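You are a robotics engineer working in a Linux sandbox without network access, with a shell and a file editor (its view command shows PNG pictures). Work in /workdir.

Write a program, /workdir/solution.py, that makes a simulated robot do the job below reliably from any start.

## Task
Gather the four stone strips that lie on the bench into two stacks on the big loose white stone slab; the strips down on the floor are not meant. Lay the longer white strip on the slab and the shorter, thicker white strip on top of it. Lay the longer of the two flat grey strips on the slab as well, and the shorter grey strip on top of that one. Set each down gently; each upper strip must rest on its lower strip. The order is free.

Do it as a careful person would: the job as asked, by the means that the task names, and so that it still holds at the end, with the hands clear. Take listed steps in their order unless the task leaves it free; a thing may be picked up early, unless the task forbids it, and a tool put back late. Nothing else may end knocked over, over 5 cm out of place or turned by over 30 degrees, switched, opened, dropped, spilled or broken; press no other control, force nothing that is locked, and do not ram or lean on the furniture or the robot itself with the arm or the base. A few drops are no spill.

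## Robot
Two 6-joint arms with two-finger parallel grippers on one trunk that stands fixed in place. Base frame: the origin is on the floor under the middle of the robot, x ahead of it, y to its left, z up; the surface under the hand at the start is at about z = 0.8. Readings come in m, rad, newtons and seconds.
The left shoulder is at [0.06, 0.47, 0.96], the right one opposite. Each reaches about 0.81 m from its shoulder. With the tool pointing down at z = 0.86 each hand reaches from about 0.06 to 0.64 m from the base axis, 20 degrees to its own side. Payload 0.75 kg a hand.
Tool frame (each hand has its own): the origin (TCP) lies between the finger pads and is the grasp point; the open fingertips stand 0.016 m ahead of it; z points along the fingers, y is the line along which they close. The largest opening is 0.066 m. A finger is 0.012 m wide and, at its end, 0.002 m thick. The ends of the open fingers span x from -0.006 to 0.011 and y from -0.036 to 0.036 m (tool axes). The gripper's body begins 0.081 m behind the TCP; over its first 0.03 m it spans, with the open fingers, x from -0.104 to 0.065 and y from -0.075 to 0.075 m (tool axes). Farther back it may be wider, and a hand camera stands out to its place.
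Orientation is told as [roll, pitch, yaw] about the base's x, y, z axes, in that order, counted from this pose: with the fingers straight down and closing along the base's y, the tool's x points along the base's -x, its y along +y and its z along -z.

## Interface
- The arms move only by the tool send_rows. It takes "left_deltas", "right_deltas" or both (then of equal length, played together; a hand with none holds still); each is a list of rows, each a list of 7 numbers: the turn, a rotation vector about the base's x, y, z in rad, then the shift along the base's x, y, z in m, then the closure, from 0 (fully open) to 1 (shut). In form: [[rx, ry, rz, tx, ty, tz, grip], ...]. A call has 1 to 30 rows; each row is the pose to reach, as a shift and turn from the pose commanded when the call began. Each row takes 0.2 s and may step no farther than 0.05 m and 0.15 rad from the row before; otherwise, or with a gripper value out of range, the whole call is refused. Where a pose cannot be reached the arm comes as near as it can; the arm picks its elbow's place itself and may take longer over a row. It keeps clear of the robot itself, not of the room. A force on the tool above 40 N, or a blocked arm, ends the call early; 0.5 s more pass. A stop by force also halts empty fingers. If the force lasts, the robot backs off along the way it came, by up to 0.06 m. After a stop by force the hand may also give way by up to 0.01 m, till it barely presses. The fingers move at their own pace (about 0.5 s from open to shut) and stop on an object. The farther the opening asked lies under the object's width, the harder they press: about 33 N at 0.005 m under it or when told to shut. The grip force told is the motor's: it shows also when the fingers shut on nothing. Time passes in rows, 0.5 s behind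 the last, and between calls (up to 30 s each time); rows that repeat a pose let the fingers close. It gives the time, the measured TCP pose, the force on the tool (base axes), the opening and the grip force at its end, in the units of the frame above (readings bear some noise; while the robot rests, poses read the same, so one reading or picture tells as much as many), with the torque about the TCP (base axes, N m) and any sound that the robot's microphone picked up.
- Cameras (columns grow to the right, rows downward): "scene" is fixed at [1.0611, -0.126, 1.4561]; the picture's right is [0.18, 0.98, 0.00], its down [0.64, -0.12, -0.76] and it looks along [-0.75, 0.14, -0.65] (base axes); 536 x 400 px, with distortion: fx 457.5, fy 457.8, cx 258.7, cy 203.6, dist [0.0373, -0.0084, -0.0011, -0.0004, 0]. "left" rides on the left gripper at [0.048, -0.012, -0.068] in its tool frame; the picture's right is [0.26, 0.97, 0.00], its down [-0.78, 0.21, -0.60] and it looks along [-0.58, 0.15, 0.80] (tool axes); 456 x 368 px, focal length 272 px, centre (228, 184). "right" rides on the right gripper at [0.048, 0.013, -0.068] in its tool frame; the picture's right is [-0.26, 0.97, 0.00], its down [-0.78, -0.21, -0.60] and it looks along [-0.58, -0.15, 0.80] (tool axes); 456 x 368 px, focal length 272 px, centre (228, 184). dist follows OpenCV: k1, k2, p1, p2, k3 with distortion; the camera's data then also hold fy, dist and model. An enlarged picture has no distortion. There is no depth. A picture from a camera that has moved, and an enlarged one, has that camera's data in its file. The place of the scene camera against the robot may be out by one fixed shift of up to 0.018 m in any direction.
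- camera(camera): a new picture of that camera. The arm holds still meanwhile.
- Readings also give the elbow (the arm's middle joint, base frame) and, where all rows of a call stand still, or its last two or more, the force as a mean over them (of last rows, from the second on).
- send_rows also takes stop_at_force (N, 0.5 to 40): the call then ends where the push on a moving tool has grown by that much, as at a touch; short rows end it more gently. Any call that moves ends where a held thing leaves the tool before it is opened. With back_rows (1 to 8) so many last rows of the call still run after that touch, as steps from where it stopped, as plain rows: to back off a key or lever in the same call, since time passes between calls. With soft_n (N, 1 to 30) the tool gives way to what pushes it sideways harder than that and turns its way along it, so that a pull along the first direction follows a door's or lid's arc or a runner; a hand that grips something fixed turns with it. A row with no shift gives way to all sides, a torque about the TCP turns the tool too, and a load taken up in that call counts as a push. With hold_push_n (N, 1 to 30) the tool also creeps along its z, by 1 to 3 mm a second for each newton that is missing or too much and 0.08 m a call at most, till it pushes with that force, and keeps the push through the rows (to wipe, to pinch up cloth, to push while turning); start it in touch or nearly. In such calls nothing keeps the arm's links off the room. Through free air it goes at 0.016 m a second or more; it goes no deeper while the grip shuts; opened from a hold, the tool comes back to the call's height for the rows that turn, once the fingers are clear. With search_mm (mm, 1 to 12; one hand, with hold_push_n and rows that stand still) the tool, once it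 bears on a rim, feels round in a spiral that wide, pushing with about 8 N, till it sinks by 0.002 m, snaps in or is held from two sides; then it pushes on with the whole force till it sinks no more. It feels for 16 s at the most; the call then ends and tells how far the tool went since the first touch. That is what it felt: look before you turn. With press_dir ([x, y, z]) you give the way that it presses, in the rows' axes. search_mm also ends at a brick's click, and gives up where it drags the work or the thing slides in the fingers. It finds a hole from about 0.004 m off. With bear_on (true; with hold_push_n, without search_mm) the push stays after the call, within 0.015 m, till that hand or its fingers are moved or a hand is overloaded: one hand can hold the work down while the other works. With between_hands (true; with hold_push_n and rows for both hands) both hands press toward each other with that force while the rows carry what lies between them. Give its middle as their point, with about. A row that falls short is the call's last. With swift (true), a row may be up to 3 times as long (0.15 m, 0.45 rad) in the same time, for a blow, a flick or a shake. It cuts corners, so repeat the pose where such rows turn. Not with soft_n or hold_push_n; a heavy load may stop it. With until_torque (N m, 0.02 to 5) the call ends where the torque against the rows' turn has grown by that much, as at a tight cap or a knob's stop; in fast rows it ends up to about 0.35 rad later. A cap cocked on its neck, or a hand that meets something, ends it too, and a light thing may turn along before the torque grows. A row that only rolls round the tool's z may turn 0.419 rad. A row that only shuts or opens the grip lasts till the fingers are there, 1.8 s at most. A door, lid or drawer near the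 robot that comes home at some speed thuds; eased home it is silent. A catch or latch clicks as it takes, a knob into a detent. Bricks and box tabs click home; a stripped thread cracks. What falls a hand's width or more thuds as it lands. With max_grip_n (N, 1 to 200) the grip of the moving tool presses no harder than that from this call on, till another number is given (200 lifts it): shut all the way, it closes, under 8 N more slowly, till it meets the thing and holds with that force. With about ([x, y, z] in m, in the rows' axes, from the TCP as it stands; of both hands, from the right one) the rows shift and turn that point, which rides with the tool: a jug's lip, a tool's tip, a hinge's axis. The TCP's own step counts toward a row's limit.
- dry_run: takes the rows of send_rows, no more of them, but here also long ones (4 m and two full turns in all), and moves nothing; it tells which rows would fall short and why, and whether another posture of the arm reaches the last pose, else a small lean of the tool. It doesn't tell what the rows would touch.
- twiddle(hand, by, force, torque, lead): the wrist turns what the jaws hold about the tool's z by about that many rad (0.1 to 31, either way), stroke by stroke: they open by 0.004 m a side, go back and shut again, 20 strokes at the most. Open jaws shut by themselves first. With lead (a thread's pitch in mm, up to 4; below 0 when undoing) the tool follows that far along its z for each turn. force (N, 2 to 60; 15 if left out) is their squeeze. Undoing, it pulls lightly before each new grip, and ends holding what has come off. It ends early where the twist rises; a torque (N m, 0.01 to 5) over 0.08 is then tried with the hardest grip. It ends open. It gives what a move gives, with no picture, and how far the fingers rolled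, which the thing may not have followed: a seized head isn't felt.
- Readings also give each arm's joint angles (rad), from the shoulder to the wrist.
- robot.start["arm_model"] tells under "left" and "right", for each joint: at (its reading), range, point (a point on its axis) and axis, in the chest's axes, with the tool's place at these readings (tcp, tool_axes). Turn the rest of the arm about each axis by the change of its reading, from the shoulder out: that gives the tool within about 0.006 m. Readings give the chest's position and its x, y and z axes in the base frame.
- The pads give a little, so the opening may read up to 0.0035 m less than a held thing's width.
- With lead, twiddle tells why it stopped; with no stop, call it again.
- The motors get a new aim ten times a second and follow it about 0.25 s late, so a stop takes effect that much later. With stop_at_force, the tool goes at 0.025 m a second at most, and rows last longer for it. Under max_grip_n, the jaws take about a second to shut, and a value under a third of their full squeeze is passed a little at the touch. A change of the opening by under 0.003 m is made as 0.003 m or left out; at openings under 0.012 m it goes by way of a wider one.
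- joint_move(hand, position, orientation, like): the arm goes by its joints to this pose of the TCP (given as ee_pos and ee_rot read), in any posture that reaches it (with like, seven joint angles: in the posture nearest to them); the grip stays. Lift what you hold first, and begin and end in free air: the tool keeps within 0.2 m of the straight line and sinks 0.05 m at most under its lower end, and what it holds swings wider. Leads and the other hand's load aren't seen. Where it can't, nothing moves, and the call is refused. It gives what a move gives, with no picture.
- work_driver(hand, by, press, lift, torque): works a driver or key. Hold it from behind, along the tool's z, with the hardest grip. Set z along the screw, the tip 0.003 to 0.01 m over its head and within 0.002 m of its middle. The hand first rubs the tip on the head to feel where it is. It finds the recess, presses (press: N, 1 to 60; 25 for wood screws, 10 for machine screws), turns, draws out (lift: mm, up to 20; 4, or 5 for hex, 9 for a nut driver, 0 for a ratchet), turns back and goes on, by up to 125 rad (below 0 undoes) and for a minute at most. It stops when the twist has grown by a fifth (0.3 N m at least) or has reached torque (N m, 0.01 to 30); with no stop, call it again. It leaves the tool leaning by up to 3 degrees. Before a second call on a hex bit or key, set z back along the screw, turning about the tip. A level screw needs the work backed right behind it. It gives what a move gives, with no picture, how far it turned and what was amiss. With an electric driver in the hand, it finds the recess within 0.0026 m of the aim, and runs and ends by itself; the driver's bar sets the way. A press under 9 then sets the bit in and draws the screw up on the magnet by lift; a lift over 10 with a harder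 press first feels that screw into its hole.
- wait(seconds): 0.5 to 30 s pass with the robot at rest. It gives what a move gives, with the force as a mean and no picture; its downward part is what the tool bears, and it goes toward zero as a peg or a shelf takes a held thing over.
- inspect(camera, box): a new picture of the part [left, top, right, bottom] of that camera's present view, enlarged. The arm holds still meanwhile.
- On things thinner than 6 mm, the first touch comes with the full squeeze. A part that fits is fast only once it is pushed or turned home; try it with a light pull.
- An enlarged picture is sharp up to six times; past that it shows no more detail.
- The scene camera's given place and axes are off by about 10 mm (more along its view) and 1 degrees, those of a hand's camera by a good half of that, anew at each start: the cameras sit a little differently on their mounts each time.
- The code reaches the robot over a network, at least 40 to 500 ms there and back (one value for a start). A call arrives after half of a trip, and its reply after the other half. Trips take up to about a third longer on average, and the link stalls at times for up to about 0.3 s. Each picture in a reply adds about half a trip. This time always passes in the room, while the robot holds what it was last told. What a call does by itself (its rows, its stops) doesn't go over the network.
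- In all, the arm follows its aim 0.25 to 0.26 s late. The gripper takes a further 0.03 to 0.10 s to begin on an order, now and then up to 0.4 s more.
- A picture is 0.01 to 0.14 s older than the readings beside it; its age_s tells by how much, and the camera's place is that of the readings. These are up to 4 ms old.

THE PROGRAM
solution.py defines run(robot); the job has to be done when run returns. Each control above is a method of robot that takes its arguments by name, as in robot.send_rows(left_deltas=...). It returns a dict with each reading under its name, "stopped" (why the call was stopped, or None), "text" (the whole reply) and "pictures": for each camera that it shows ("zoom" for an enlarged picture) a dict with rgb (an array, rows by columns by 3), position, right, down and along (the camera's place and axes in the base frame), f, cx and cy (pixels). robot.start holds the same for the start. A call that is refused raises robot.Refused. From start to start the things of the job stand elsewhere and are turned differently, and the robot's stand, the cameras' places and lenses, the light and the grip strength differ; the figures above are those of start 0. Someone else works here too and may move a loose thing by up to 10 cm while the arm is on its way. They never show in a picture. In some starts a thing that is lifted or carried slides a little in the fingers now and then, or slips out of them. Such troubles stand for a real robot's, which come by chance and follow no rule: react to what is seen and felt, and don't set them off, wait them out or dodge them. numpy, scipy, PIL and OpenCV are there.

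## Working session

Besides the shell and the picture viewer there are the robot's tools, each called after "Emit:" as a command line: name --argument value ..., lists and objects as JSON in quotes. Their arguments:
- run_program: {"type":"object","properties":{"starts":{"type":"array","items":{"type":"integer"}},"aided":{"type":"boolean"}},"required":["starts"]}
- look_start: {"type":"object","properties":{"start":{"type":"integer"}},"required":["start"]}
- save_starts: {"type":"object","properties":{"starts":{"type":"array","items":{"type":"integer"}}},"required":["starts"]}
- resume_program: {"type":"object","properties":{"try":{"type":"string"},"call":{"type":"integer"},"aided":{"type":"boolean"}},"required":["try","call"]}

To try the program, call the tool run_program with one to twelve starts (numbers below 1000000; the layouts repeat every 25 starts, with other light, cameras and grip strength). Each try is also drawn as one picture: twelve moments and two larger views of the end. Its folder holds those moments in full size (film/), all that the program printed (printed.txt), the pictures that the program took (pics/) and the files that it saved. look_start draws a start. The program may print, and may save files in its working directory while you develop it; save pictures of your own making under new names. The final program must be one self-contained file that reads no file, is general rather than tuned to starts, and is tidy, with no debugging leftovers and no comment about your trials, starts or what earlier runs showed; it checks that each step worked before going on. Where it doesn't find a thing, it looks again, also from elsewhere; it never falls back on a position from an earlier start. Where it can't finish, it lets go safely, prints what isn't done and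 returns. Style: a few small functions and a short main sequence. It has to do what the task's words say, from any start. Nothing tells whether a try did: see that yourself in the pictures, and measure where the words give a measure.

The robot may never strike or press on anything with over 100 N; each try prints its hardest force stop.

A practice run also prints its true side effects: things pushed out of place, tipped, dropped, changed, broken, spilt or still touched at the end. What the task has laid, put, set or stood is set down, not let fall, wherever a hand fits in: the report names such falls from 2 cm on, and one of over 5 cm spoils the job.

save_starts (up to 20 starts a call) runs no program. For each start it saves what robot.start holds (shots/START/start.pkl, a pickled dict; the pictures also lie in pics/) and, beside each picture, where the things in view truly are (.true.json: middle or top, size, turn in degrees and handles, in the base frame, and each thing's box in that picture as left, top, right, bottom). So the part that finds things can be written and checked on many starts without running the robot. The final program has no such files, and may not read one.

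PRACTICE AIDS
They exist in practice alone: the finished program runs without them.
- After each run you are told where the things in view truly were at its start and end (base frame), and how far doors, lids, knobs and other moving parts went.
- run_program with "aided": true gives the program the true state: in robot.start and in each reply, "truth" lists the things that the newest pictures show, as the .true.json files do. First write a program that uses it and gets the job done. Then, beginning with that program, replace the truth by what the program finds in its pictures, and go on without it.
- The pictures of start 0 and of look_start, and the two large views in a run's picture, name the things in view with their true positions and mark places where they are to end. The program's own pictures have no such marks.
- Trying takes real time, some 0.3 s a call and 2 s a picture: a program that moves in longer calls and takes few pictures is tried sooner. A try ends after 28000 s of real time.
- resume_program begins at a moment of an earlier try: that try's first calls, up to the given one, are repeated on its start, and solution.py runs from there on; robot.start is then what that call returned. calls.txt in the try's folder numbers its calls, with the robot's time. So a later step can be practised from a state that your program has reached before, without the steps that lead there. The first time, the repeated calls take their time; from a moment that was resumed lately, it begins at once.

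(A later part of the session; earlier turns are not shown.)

View /tmp/a.png

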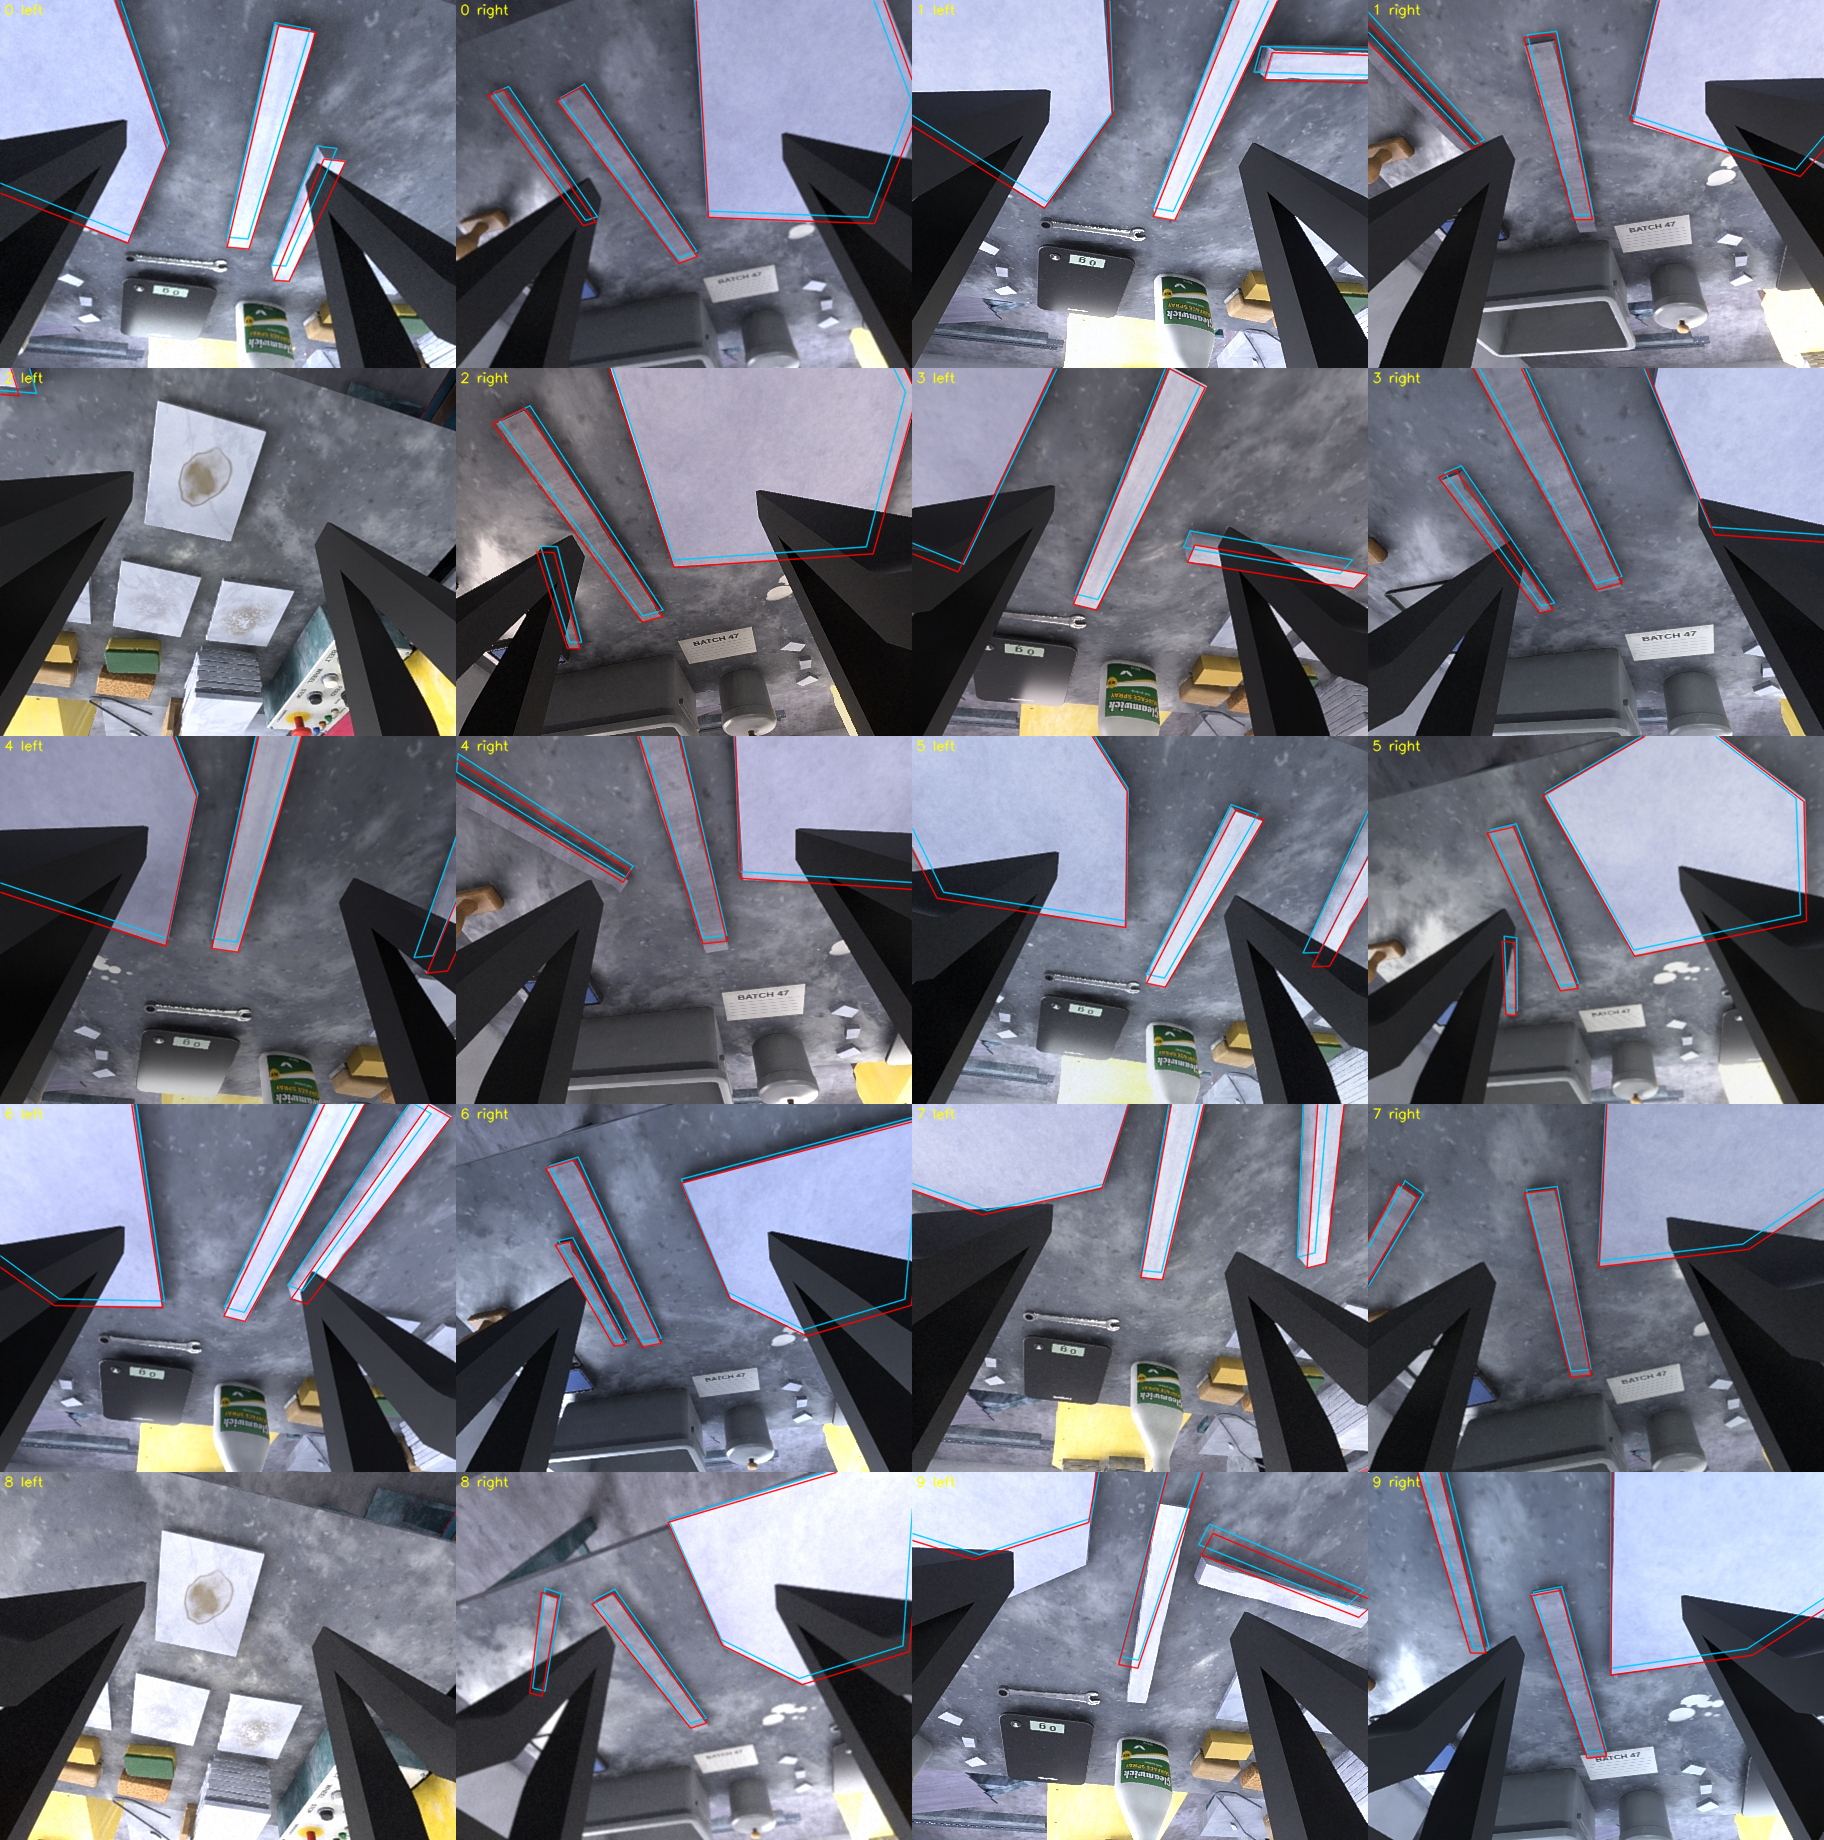

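```bash
cd /workdir && ls -la . dev runs && cat solution.py
```

```text
.:
total 36
drwxr-xr-x  7 agent agent 4096 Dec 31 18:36 .
drwxr-xr-x 22 root  root  4096 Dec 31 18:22 ..
drwxr-xr-x  2 agent agent 4096 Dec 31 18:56 dev
drwxr-xr-x  2 agent agent 4096 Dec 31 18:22 pics
drwxr-xr-x  8 agent agent 4096 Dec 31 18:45 runs
drwxr-xr-x 22 agent agent 4096 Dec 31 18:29 shots
-rw-r--r--  1 agent agent 7261 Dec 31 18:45 solution.py
drwxr-xr-x  3 agent agent 4096 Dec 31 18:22 start0

dev:
total 52
drwxr-xr-x 2 agent agent 4096 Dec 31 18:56 .
drwxr-xr-x 7 agent agent 4096 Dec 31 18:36 ..
-rw-r--r-- 1 agent agent 1271 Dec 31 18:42 an1.py
-rw-r--r-- 1 agent agent  415 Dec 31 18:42 an2.py
-rw-r--r-- 1 agent agent 1277 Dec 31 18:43 an3.py
-rw-r--r-- 1 agent agent  832 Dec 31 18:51 an4.py
-rw-r--r-- 1 agent agent 2896 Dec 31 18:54 an5.py
-rw-r--r-- 1 agent agent 1581 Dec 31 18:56 an6.py
-rw-r--r-- 1 agent agent 1135 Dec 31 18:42 common.py
-rw-r--r-- 1 agent agent  790 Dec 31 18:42 kin.py
-rw-r--r-- 1 agent agent 3493 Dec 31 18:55 mounts.pkl
-rw-r--r-- 1 agent agent  743 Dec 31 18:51 sheet.py
-rw-r--r-- 1 agent agent 4067 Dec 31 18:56 vis1.py

runs:
total 32
drwxr-xr-x 8 agent agent 4096 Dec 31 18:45 .
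drwxr-xr-x 7 agent agent 4096 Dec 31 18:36 ..
drwxr-xr-x 4 agent agent 4096 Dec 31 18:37 002_start0
drwxr-xr-x 4 agent agent 4096 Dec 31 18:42 003_start0
drwxr-xr-x 4 agent agent 4096 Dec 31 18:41 003_start1
drwxr-xr-x 4 agent agent 4096 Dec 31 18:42 003_start3
drwxr-xr-x 4 agent agent 4096 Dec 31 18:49 004_start0
drwxr-xr-x 4 agent agent 4096 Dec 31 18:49 004_start16
import numpy as np, pickle, cv2
from scipy.spatial.transform import Rotation as Rot
LOG=[]
BAND=np.array([3.5,19,9.5,2,5.5,4])*1e-3
JOINTS=[0,1,3,4,5,6]
NAMES={.297:'long white',.239:'short white',.301:'long grey',.201:'short grey',.315:'slab'}
SLAB=np.array([(0.158,-0.033),(0.024,-0.127),(-0.158,-0.125),(-0.116,0.127),(0.156,0.127)])
TRUTH={}
def call(robot,name,tag='',**kw):
    r=getattr(robot,name)(**kw); note(r); LOG.append((name,tag,kw,r,dict(TRUTH),{h:a.r for h,a in ARMS.items()})); return r
def note(r):
    for t in r.get('truth',[]):
        if 'stone' in t['name'] and 'size' in t: TRUTH[NAMES[t['size'][0]]]=t
ARMS={}
def att(yaw,lean=0): return Rot.from_euler('xyz',[0,-lean,yaw])
class Arm:
    def __init__(s,robot,side):
        s.robot,s.side,s.r=robot,side,robot.start; s.model=robot.start['arm_model'][side]; s.play=np.zeros(6); s.grip=0
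        s.shoulder=np.array(s.model['point'][1])+robot.start['chest position']
    def read(s,k): return np.array(s.r[f'{s.side}_{k}'])
    @property
    def pos(s): return s.read('ee_pos')
    @property
    def rot(s): return Rot.from_euler('xyz',s.read('ee_rot'))
    def jac(s,q):
        R,t,A,P=np.eye(3),np.zeros(3),[],[]
        for j,a in zip(JOINTS,q):
            ax,p=np.array(s.model['axis'][j]),np.array(s.model['point'][j])
            A.append(R@ax);P.append(R@p+t)
            Q=Rot.from_rotvec(ax*(a-s.model['at'][j])).as_matrix(); t,R=R@(p-Q@p)+t,R@Q
        return np.vstack([np.transpose(A),np.cross(A,R@s.model['tcp']+t-np.array(P)).T])
    def move(s,pos,rot=None,step=.025,tag='',**kw):
        rot=s.rot if rot is None else rot
        d=np.r_[(rot*s.rot.inv()).as_rotvec(),pos-s.pos]
        n=int(np.clip(np.ceil(max(np.linalg.norm(d[3:])/step,np.linalg.norm(d[:3])/.09)),1,29))
        q=q0=s.read('joint angles')[JOINTS]; play=s.play; off0=s.jac(q)@(BAND*play); rows=[]
        for k in range(n+1):
            Jm=s.jac(q); dq=np.linalg.solve(Jm.T@Jm+1e-5*np.eye(6),Jm.T@d)
            play=np.where(np.abs(dq)>.002,np.sign(dq),play)
            o=Jm@(BAND*play)-off0
            rows.append([*map(float,(Rot.from_rotvec(o[:3])*Rot.from_rotvec(d[:3]*k/n)).as_rotvec()),*map(float,d[3:]*k/n+o[3:]),s.grip]); q=q+dq/n
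        s.r=call(s.robot,'send_rows',tag,**{s.side+'_deltas':rows},**kw)
        e=np.r_[(rot*s.rot.inv()).as_rotvec(),pos-s.pos]; Jm=s.jac(s.read('joint angles')[JOINTS])
        s.play=np.clip(play+np.linalg.solve(Jm.T@Jm+1e-5*np.eye(6),Jm.T@e)/BAND,-1,1)
        if s.r['stopped'] and 'measured one' in s.r['stopped']: s.play=np.zeros(6)
        print(f'{s.side} {tag:9s} n={n} at',s.pos,'err',np.round(-e*1e3,1),'F',s.read('contact_force'),s.read('grip_width'),s.r['stopped'] or '')
    def fingers(s,w,tag='',**kw):
        s.grip=float(np.clip(1-w/.066,0,1)); p=s.pos
        s.r=call(s.robot,'send_rows',tag,**{s.side+'_deltas':[[0,0,0,0,0,0,s.grip]]*2},**kw)
        print(s.side,tag,'width',s.read('grip_width'),s.read('grasp_force'),'moved',np.round((s.pos-p)*1e3,1),s.r['stopped'] or '')
def project(p,X):
    c=(np.asarray(X)-p['position'])@np.array([p['right'],p['down'],p['along']]).T
    return c[...,:2]/c[...,2:]*p['f']+[p['cx'],p['cy']]
def zoom(robot,c,tag,r=.2):
    uv=project(robot.start['pictures']['scene'],np.array(c)+r*np.array([[1,0,0],[-1,0,0],[0,1,0],[0,-1,0],[.7,.7,0],[-.7,.7,0],[.7,-.7,0],[-.7,-.7,0]]))
    lo=np.clip(uv.min(0),0,[500,370]);hi=np.clip(uv.max(0),30,[536,400])
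    call(robot,'inspect',tag,camera='scene',box=[int(x) for x in (*lo,*hi)])
def show(n):
    t=TRUTH[n]; print('     truth',n,t['centre'],t['yaw'],t['tilt'],t['foot_top_z'])
def axis(y): return np.array([np.cos(y),np.sin(y),0])
def tp(n):
    t=TRUTH[n]; return np.array([*t['centre'][:2],t['foot_top_z'][0]]),np.radians((t['yaw']+90)%180-90)
def run(robot):
    np.set_printoptions(suppress=True,linewidth=200)
    try: job(robot)
    finally: pickle.dump(LOG,open('log.pkl','wb'))
def job(robot):
    note(robot.start)
    for h in('left','right'): ARMS[h]=Arm(robot,h)
    LOG.append(('start','',{},robot.start,dict(TRUTH),{h:a.r for h,a in ARMS.items()}))
    park=lambda a:a.move(np.array([.2,.28*np.sign(a.shoulder[1]),1.05]),att(0),tag='park')
    for a in ARMS.values(): park(a)
    call(robot,'camera','parked',camera='scene')
    up=lambda z:np.array([0,0,z])
    for name,base,h in(('long grey','slab','right'),('short grey','long grey','right'),('long white','slab','left'),('short white','long white','left')):
        a=ARMS[h]; L,W,H=TRUTH[name]['size']
        def goal():
            g,gy=tp(base); g[2]=TRUTH[base]['foot_top_z'][1]
            if base=='slab':
                gy=gy if abs(gy)<.6 else 0
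                g=g+axis(gy+np.pi/2)*.045*np.sign(a.shoulder[1])
            return g,gy
        c,yaw=tp(name); zoom(robot,c,'zoom '+name)
        a.move(c-axis(yaw)*(L/2-.02)+up(.19),att(yaw),tag='over'); call(robot,'camera','over '+name,camera=h)
        a.fingers(W+.024,'pre')
        for k in range(3):
            c,yaw=tp(name); g,gy=goal()
            for lean in np.radians(np.arange(0,41,5)):
                if all(np.linalg.norm(p+up(.03)+att(y,lean).apply(up(.2))-a.shoulder)<.575 for p,y in((c,yaw),(g,gy))): break
            R=att(yaw,lean); tip=R.apply(up(.012))
            a.move(c+up(H+.025)+tip,R,tag='hover'); a.move(c+up(H+.025)+tip,R,tag='hover2')
            call(robot,'camera','hover '+name,camera=h); zoom(robot,c,'hover '+name); show(name)
            if np.linalg.norm(tp(name)[0]-c)<.005: break
        print('lean',np.degrees(lean))
        a.move(c+up(H+.012)+tip,R,tag='near')
        a.move(c+up(-.002)+tip,R,step=.003,tag='touch',stop_at_force=6)
        ground=(a.pos-tip)[2]; print('  ground',ground)
        a.move(a.pos+up(.002),R,tag='ease'); ground=(a.pos-tip)[2]-c[2]
        a.fingers(0,'close'); call(robot,'camera','closed '+name,camera=h); show(name)
        z=max(g[2]+.018,.852 if h=='left' else .84)
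        a.move(np.r_[c[:2],z+ground]+tip,R,step=.012,tag='lift');a.move(np.r_[c[:2],z+ground]+tip,R,step=.012,tag='lift2')
        call(robot,'camera','lifted '+name,camera=h); show(name)
        R=att(gy,lean); tip=R.apply(up(.012)); side=axis(gy+np.pi/2)*.045*np.sign(a.shoulder[1])
        mid=(c+g)/2; a.move(np.r_[mid[:2],z+ground]+tip,att(yaw,lean),tag='mid')
        a.move(np.r_[g[:2],z+ground]+tip+side,R,tag='beside')
        call(robot,'camera','beside '+name,camera=h); zoom(robot,g,'beside '+name); show(name)
        g,gy=goal(); R=att(gy,lean); tip=R.apply(up(.012))
        a.move(np.r_[g[:2],z+ground]+tip,R,tag='above');a.move(np.r_[g[:2],z+ground]+tip,R,tag='above2')
        call(robot,'camera','above '+name,camera=h); zoom(robot,g,'above '+name); show(name)
        a.move(g+up(ground+.011)+tip,R,step=.008,tag='near')
        a.move(g+up(ground-.008)+tip,R,step=.002,tag='set',stop_at_force=7)
        call(robot,'camera','set '+name,camera=h); show(name)
        a.fingers(W+.02,'open')
        a.move(a.pos+up(.06),R,step=.015,tag='clear'); a.fingers(.066,'wide'); call(robot,'camera','clear '+name,camera=h); show(name)
        a.move(g-axis(gy)*.12+up(.19),att(gy),tag='after'); call(robot,'camera','after '+name,camera=h)
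        park(a); call(robot,'camera','done '+name,camera='scene'); zoom(robot,tp('slab')[0],'done '+name,.22); show(name)
```

```bash
cd /workdir && cat dev/common.py dev/vis1.py dev/an6.py dev/kin.py dev/sheet.py
```

```text
import numpy as np, cv2, pickle, json
from PIL import Image
def load(s):
    d=pickle.load(open(f'/workdir/shots/{s}/start.pkl','rb')); th={}
    for c in ['scene','left','right']:
        for t in json.load(open(f'/workdir/shots/{s}/pics/000_{c}.true.json'))['things']:
            if 'stone' in t['name'] and 'size' in t: th[NAMES[t['size'][0]]]=t
    return d,th
NAMES={.297:'long white',.239:'short white',.301:'long grey',.201:'short grey',.315:'slab'}
def project(p,X):
    c=(np.asarray(X)-p['position'])@np.array([p['right'],p['down'],p['along']]).T
    x=c[...,0]/c[...,2];y=c[...,1]/c[...,2]
    if 'dist' in p:
        k1,k2,p1,p2,k3=p['dist']; r=x*x+y*y; g=1+r*(k1+r*(k2+r*k3))
        x,y=x*g+2*p1*x*y+p2*(r+2*x*x),y*g+p1*(r+2*y*y)+2*p2*x*y
    return np.stack([p['f']*x+p['cx'],p.get('fy',p['f'])*y+p['cy']],-1)
def rect(p,c,yaw,z,hx,hy,res):
    a,b=np.meshgrid(np.arange(-hx,hx,res),np.arange(-hy,hy,res),indexing='ij')
    X=np.stack([c[0]+a*np.cos(yaw)-b*np.sin(yaw),c[1]+a*np.sin(yaw)+b*np.cos(yaw),a*0+z],-1)
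    uv=project(p,X).astype(np.float32)
    return cv2.remap(p['rgb'],uv[...,0],uv[...,1],cv2.INTER_CUBIC)
import numpy as np, cv2
from scipy.spatial.transform import Rotation as Rot
def box(l,w): return np.array([(l,w),(-l,w),(-l,-w),(l,-w)])/2
SHAPES={'slab':(np.array([(0.156,0.127),(-0.116,0.127),(-0.158,-0.125),(0.024,-0.127),(0.158,-0.033)]),.015),
 'long white':(box(.297,.034),.02),'short white':(box(.239,.026),.03),'long grey':(box(.301,.034),.012),'short grey':(box(.201,.02),.012)}
class View:
    def __init__(s,p):
        rgb=p['rgb']; s.K=np.array([[p['f'],0,p['cx']],[0,p['f'],p['cy']],[0,0,1]])
        if 'dist' in p:
            K0=s.K.copy(); K0[1,1]=p['fy']; rgb=cv2.undistort(rgb,K0,p['dist'],None,s.K)
        s.rgb=rgb; s.R=np.array([p['right'],p['down'],p['along']]); s.pos=np.array(p['position'])
        g=np.log(cv2.GaussianBlur(rgb.astype(np.float32),(0,0),.8)+10)
        s.img=np.dstack([g.mean(2),3*(g[...,0]-g[...,1]),3*(g[...,2]-g[...,1]),np.ones(g.shape[:2],np.float32)])
    def project(s,X):
        u=(X-s.pos)@(s.K@s.R).T; return u[...,:2]/u[...,2:]
    def hide(s,uv,grow=4):
        m=np.zeros(s.img.shape[:2],np.uint8); cv2.fillConvexPoly(m,cv2.convexHull(np.int32(uv)),1)
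        s.img[cv2.dilate(m,np.ones((2*grow+1,)*2))>0]=0
    def sample(s,R,t,P):
        M=np.float32(s.K@s.R@np.concatenate([R,(t-s.pos)[...,None]],-1))
        u=(M.reshape(-1,4)@np.float32(np.c_[P.reshape(-1,3),np.ones(P.size//3)]).T).reshape(len(M),3,-1)
        w=1/np.maximum(u[:,2],1e-3)
        return cv2.remap(s.img,u[:,0]*w,u[:,1]*w,cv2.INTER_LINEAR).reshape(len(M),*P.shape[:-1],4)
def model(name,gap,k=4,seg=.04):
    poly,h=SHAPES[name]; P=[];N=[];W=[]
    for a,b in zip(poly,np.roll(poly,-1,0)):
        l=np.linalg.norm(b-a); n=np.array([b[1]-a[1],a[0]-b[0]])/l; m=max(1,round(l/seg))
        for f in ((np.arange(m*k)+1)/(m*k+1)).reshape(m,k):
            xy=a+f[:,None]*(b-a)-n*(.001 if m>1 and name!='slab' else 0)
            P.append([[np.c_[xy+sg*gap*n,np.full(k,z)] for sg in(-1,1)] for z in(h,0)]); N.append(np.r_[n,0]); W.append(2 if m==1 else 1)
    return np.array(P).transpose(3,2,1,0,4),np.array(N),np.array(W,np.float32)   # k, side, level, seg
def evidence(view,mod,R,t):
    P,N,W=mod; S=view.sample(R,t,P).mean(1)
    d=S[:,0]-S[:,1]; e=np.sqrt(d[...,0]**2+d[...,1]**2+d[...,2]**2); e=e/(e+.1)
    seen=(S[:,0,...,3]+S[:,1,...,3]>1.999)
    eye=np.einsum('nji,nj->ni',R,view.pos-t); mid=P[:,:,0].mean((0,1))
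    face=np.clip((eye@N.T-(mid*N).sum(1))/eye[:,2:]*mid[0,2]/.006,0,1)
    return e,seen,face
def score(view,mod,R,t,base=.35):
    e,seen,face=evidence(view,mod,R,t); e=(e-base)*seen; W=mod[2]
    return ((e[:,0]*(1-.4*face)+.6*face*e[:,1])@W)/W.sum()
def search(f,centre,spread,first=3000,keep=60,rounds=14,each=600,step=None,seed=0):
    rng=np.random.default_rng(seed); centre,spread=np.array(centre,float),np.array(spread,float)
    ev=lambda X:np.concatenate([f(x) for x in np.array_split(X,len(X)//2000+1)])
    X=centre+spread*rng.uniform(-1,1,(first,len(centre))); S=ev(X)
    for r in range(rounds):
        i=np.argsort(-S)[:max(6,int(keep*.8**r))]; X,S=X[i],S[i]
        a,b,c=rng.integers(len(X),size=(3,each))
        Y=X[a]+rng.normal(size=(each,len(centre)))*step*.8**r*rng.uniform(0,1,(each,1))+(X[b]-X[c])*rng.uniform(0,1,(each,1))*(rng.random((each,1))<.4)
        X,S=np.r_[X,Y],np.r_[S,ev(Y)]
    return X[np.argmax(S)],S.max()
def rz(y): return Rot.from_rotvec(np.outer(y,[0,0,1])).as_matrix()
def draw(im,view,name,R,t,col=(255,0,0)):
    poly,h=SHAPES[name]
    for z,c in((0,(0,200,255)),(h,col)):
        X=np.c_[poly,np.full(len(poly),z)]@R.T+t
        Y=np.concatenate([np.linspace(a,b,20) for a,b in zip(X,np.roll(X,-1,0))]); ok=(Y-view.pos)@view.R[2]>.01
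        uv=view.project(Y)
        for a,b,o in zip(uv[:-1],uv[1:],ok[:-1]&ok[1:]):
            if o and np.abs(a).max()<2000 and np.abs(b).max()<2000: cv2.line(im,tuple(np.int32(a*16)),tuple(np.int32(b*16)),c,1,cv2.LINE_AA,4)
def finger(w,sg,far=1):
    P=np.array([(.0153,.0081,-.014),(.0074,.001,.016),(-.0007,0,.016),(-.0065,0,-.014)])
    P[0]=P[1]+(P[0]-P[1])*far;P[3]=P[2]+(P[3]-P[2])*far
    return (P+[0,w/2,0])*[1,sg,1]
# true hand-camera pose from the known things
from common import *
from vis1 import *
from kin import DOWN
from sheet import sheet
import sys,time
np.set_printoptions(linewidth=200,precision=1,suppress=True)
M=pickle.load(open('mounts.pkl','rb'))
def one(p,r,h,th,mount,held=None):
    v=View(p); Rt=Rot.from_euler('xyz',r[h+'_ee_rot']).as_matrix()@DOWN; tt=np.array(r[h+'_ee_pos'])
    v.pos=v.pos+Rt@mount[:3]; tip=tt+Rt@[.003,0,.016]
    for sg in(-1,1): v.hide(v.project(finger(r[h+'_grip_width'],sg,2.5)@Rt.T+tt),5)
    T={n:(rz([np.radians(t['yaw'])])[0],np.array([*t['centre'][:2],t['foot_top_z'][0]])) for n,t in th.items()}
    T={n:x for n,x in T.items() if np.linalg.norm(x[1]-tt)<.5}
    def poses(X,n):
        Q=Rot.from_rotvec(-X[:,3:]).as_matrix(); R,t=T[n]
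        return Q@R,np.einsum('nij,nj->ni',Q,t-tip-X[:,:3])+tip
    x=np.zeros(6)
    for gap,sp in((.007,1),(.0025,.25)):
        mods={n:model(n,gap) for n in T}
        f=lambda X:sum(score(v,mods[n],*poses(X,n))*(2 if n=='slab' else 1) for n in T)-.003*((X/[.01,.01,.005,.06,.06,.06])**2).sum(1)
        x,s=search(f,x,np.array([.015,.015,.008,.1,.1,.1])*sp,first=4000,rounds=20,step=np.array([.005,.005,.004,.03,.03,.03])*sp)
    im=v.rgb.copy()
    for n in T: R,t=poses(x[None],n); draw(im,v,n,R[0],t[0])
    return x,s,im
if __name__=='__main__':
  ims=[]
  for s in range(20):
    d,th=load(s)
    for h in('left','right'):
        x,sc,im=one(d['pictures'][h],d,h,th,M[s,h]); print(s,h,x[:3]*1e3,np.degrees(x[3:]),round(sc,2),flush=True); ims.append((im,f'{s} {h}'))
  sheet(ims[:20],'/tmp/a.png')
import numpy as np
from scipy.spatial.transform import Rotation as Rot
DOWN=np.diag([-1.,1,-1])
J=[0,1,3,4,5,6]
def fk(m,q,chest=np.array([0,0,.96])):
    R=np.eye(3); t=np.zeros(3); A=[];P=[]
    for k,j in enumerate(J):
        a=np.array(m['axis'][j]); a=a/np.linalg.norm(a); p=np.array(m['point'][j])
        A.append(R@a); P.append(R@p+t)
        Q=Rot.from_rotvec(a*(q[k]-m['at'][j])).as_matrix()
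        t=R@(p-Q@p)+t; R=R@Q
    x=R@m['tcp']+t; T=R@np.array(m['tool_axes']).T
    A=np.array(A);P=np.array(P)
    return x+chest,Rot.from_matrix(T@DOWN),np.vstack([A.T,np.cross(A,x-P).T])
def ik(m,p,R,q):
    q=np.array(q,float)
    for _ in range(20):
        x,Q,Jm=fk(m,q); e=np.r_[(R*Q.inv()).as_rotvec(),p-x]
        q+=np.linalg.solve(Jm.T@Jm+1e-6*np.eye(6),Jm.T@e)
    return q
import pickle,sys,cv2,numpy as np
from PIL import Image
def sheet(ims,path,cols=4,size=(456,368)):
    rows=(len(ims)+cols-1)//cols
    W=np.zeros((rows*size[1],cols*size[0],3),np.uint8)
    for i,(im,tag) in enumerate(ims):
        im=cv2.resize(np.ascontiguousarray(im),size,interpolation=cv2.INTER_AREA)
        cv2.putText(im,tag,(4,14),cv2.FONT_HERSHEY_SIMPLEX,.45,(255,255,0),1,cv2.LINE_AA)
        W[(i//cols)*size[1]:(i//cols+1)*size[1],(i%cols)*size[0]:(i%cols+1)*size[0]]=im
    Image.fromarray(W).save(path)
if __name__=='__main__':
    L=pickle.load(open(f'../runs/{sys.argv[1]}/log.pkl','rb'))
    ims=[(p['rgb'],e[1]+' '+c) for e in L for c,p in e[3].get('pictures',{}).items() if sys.argv[2] in e[1]]
    sheet(ims,sys.argv[3])
```

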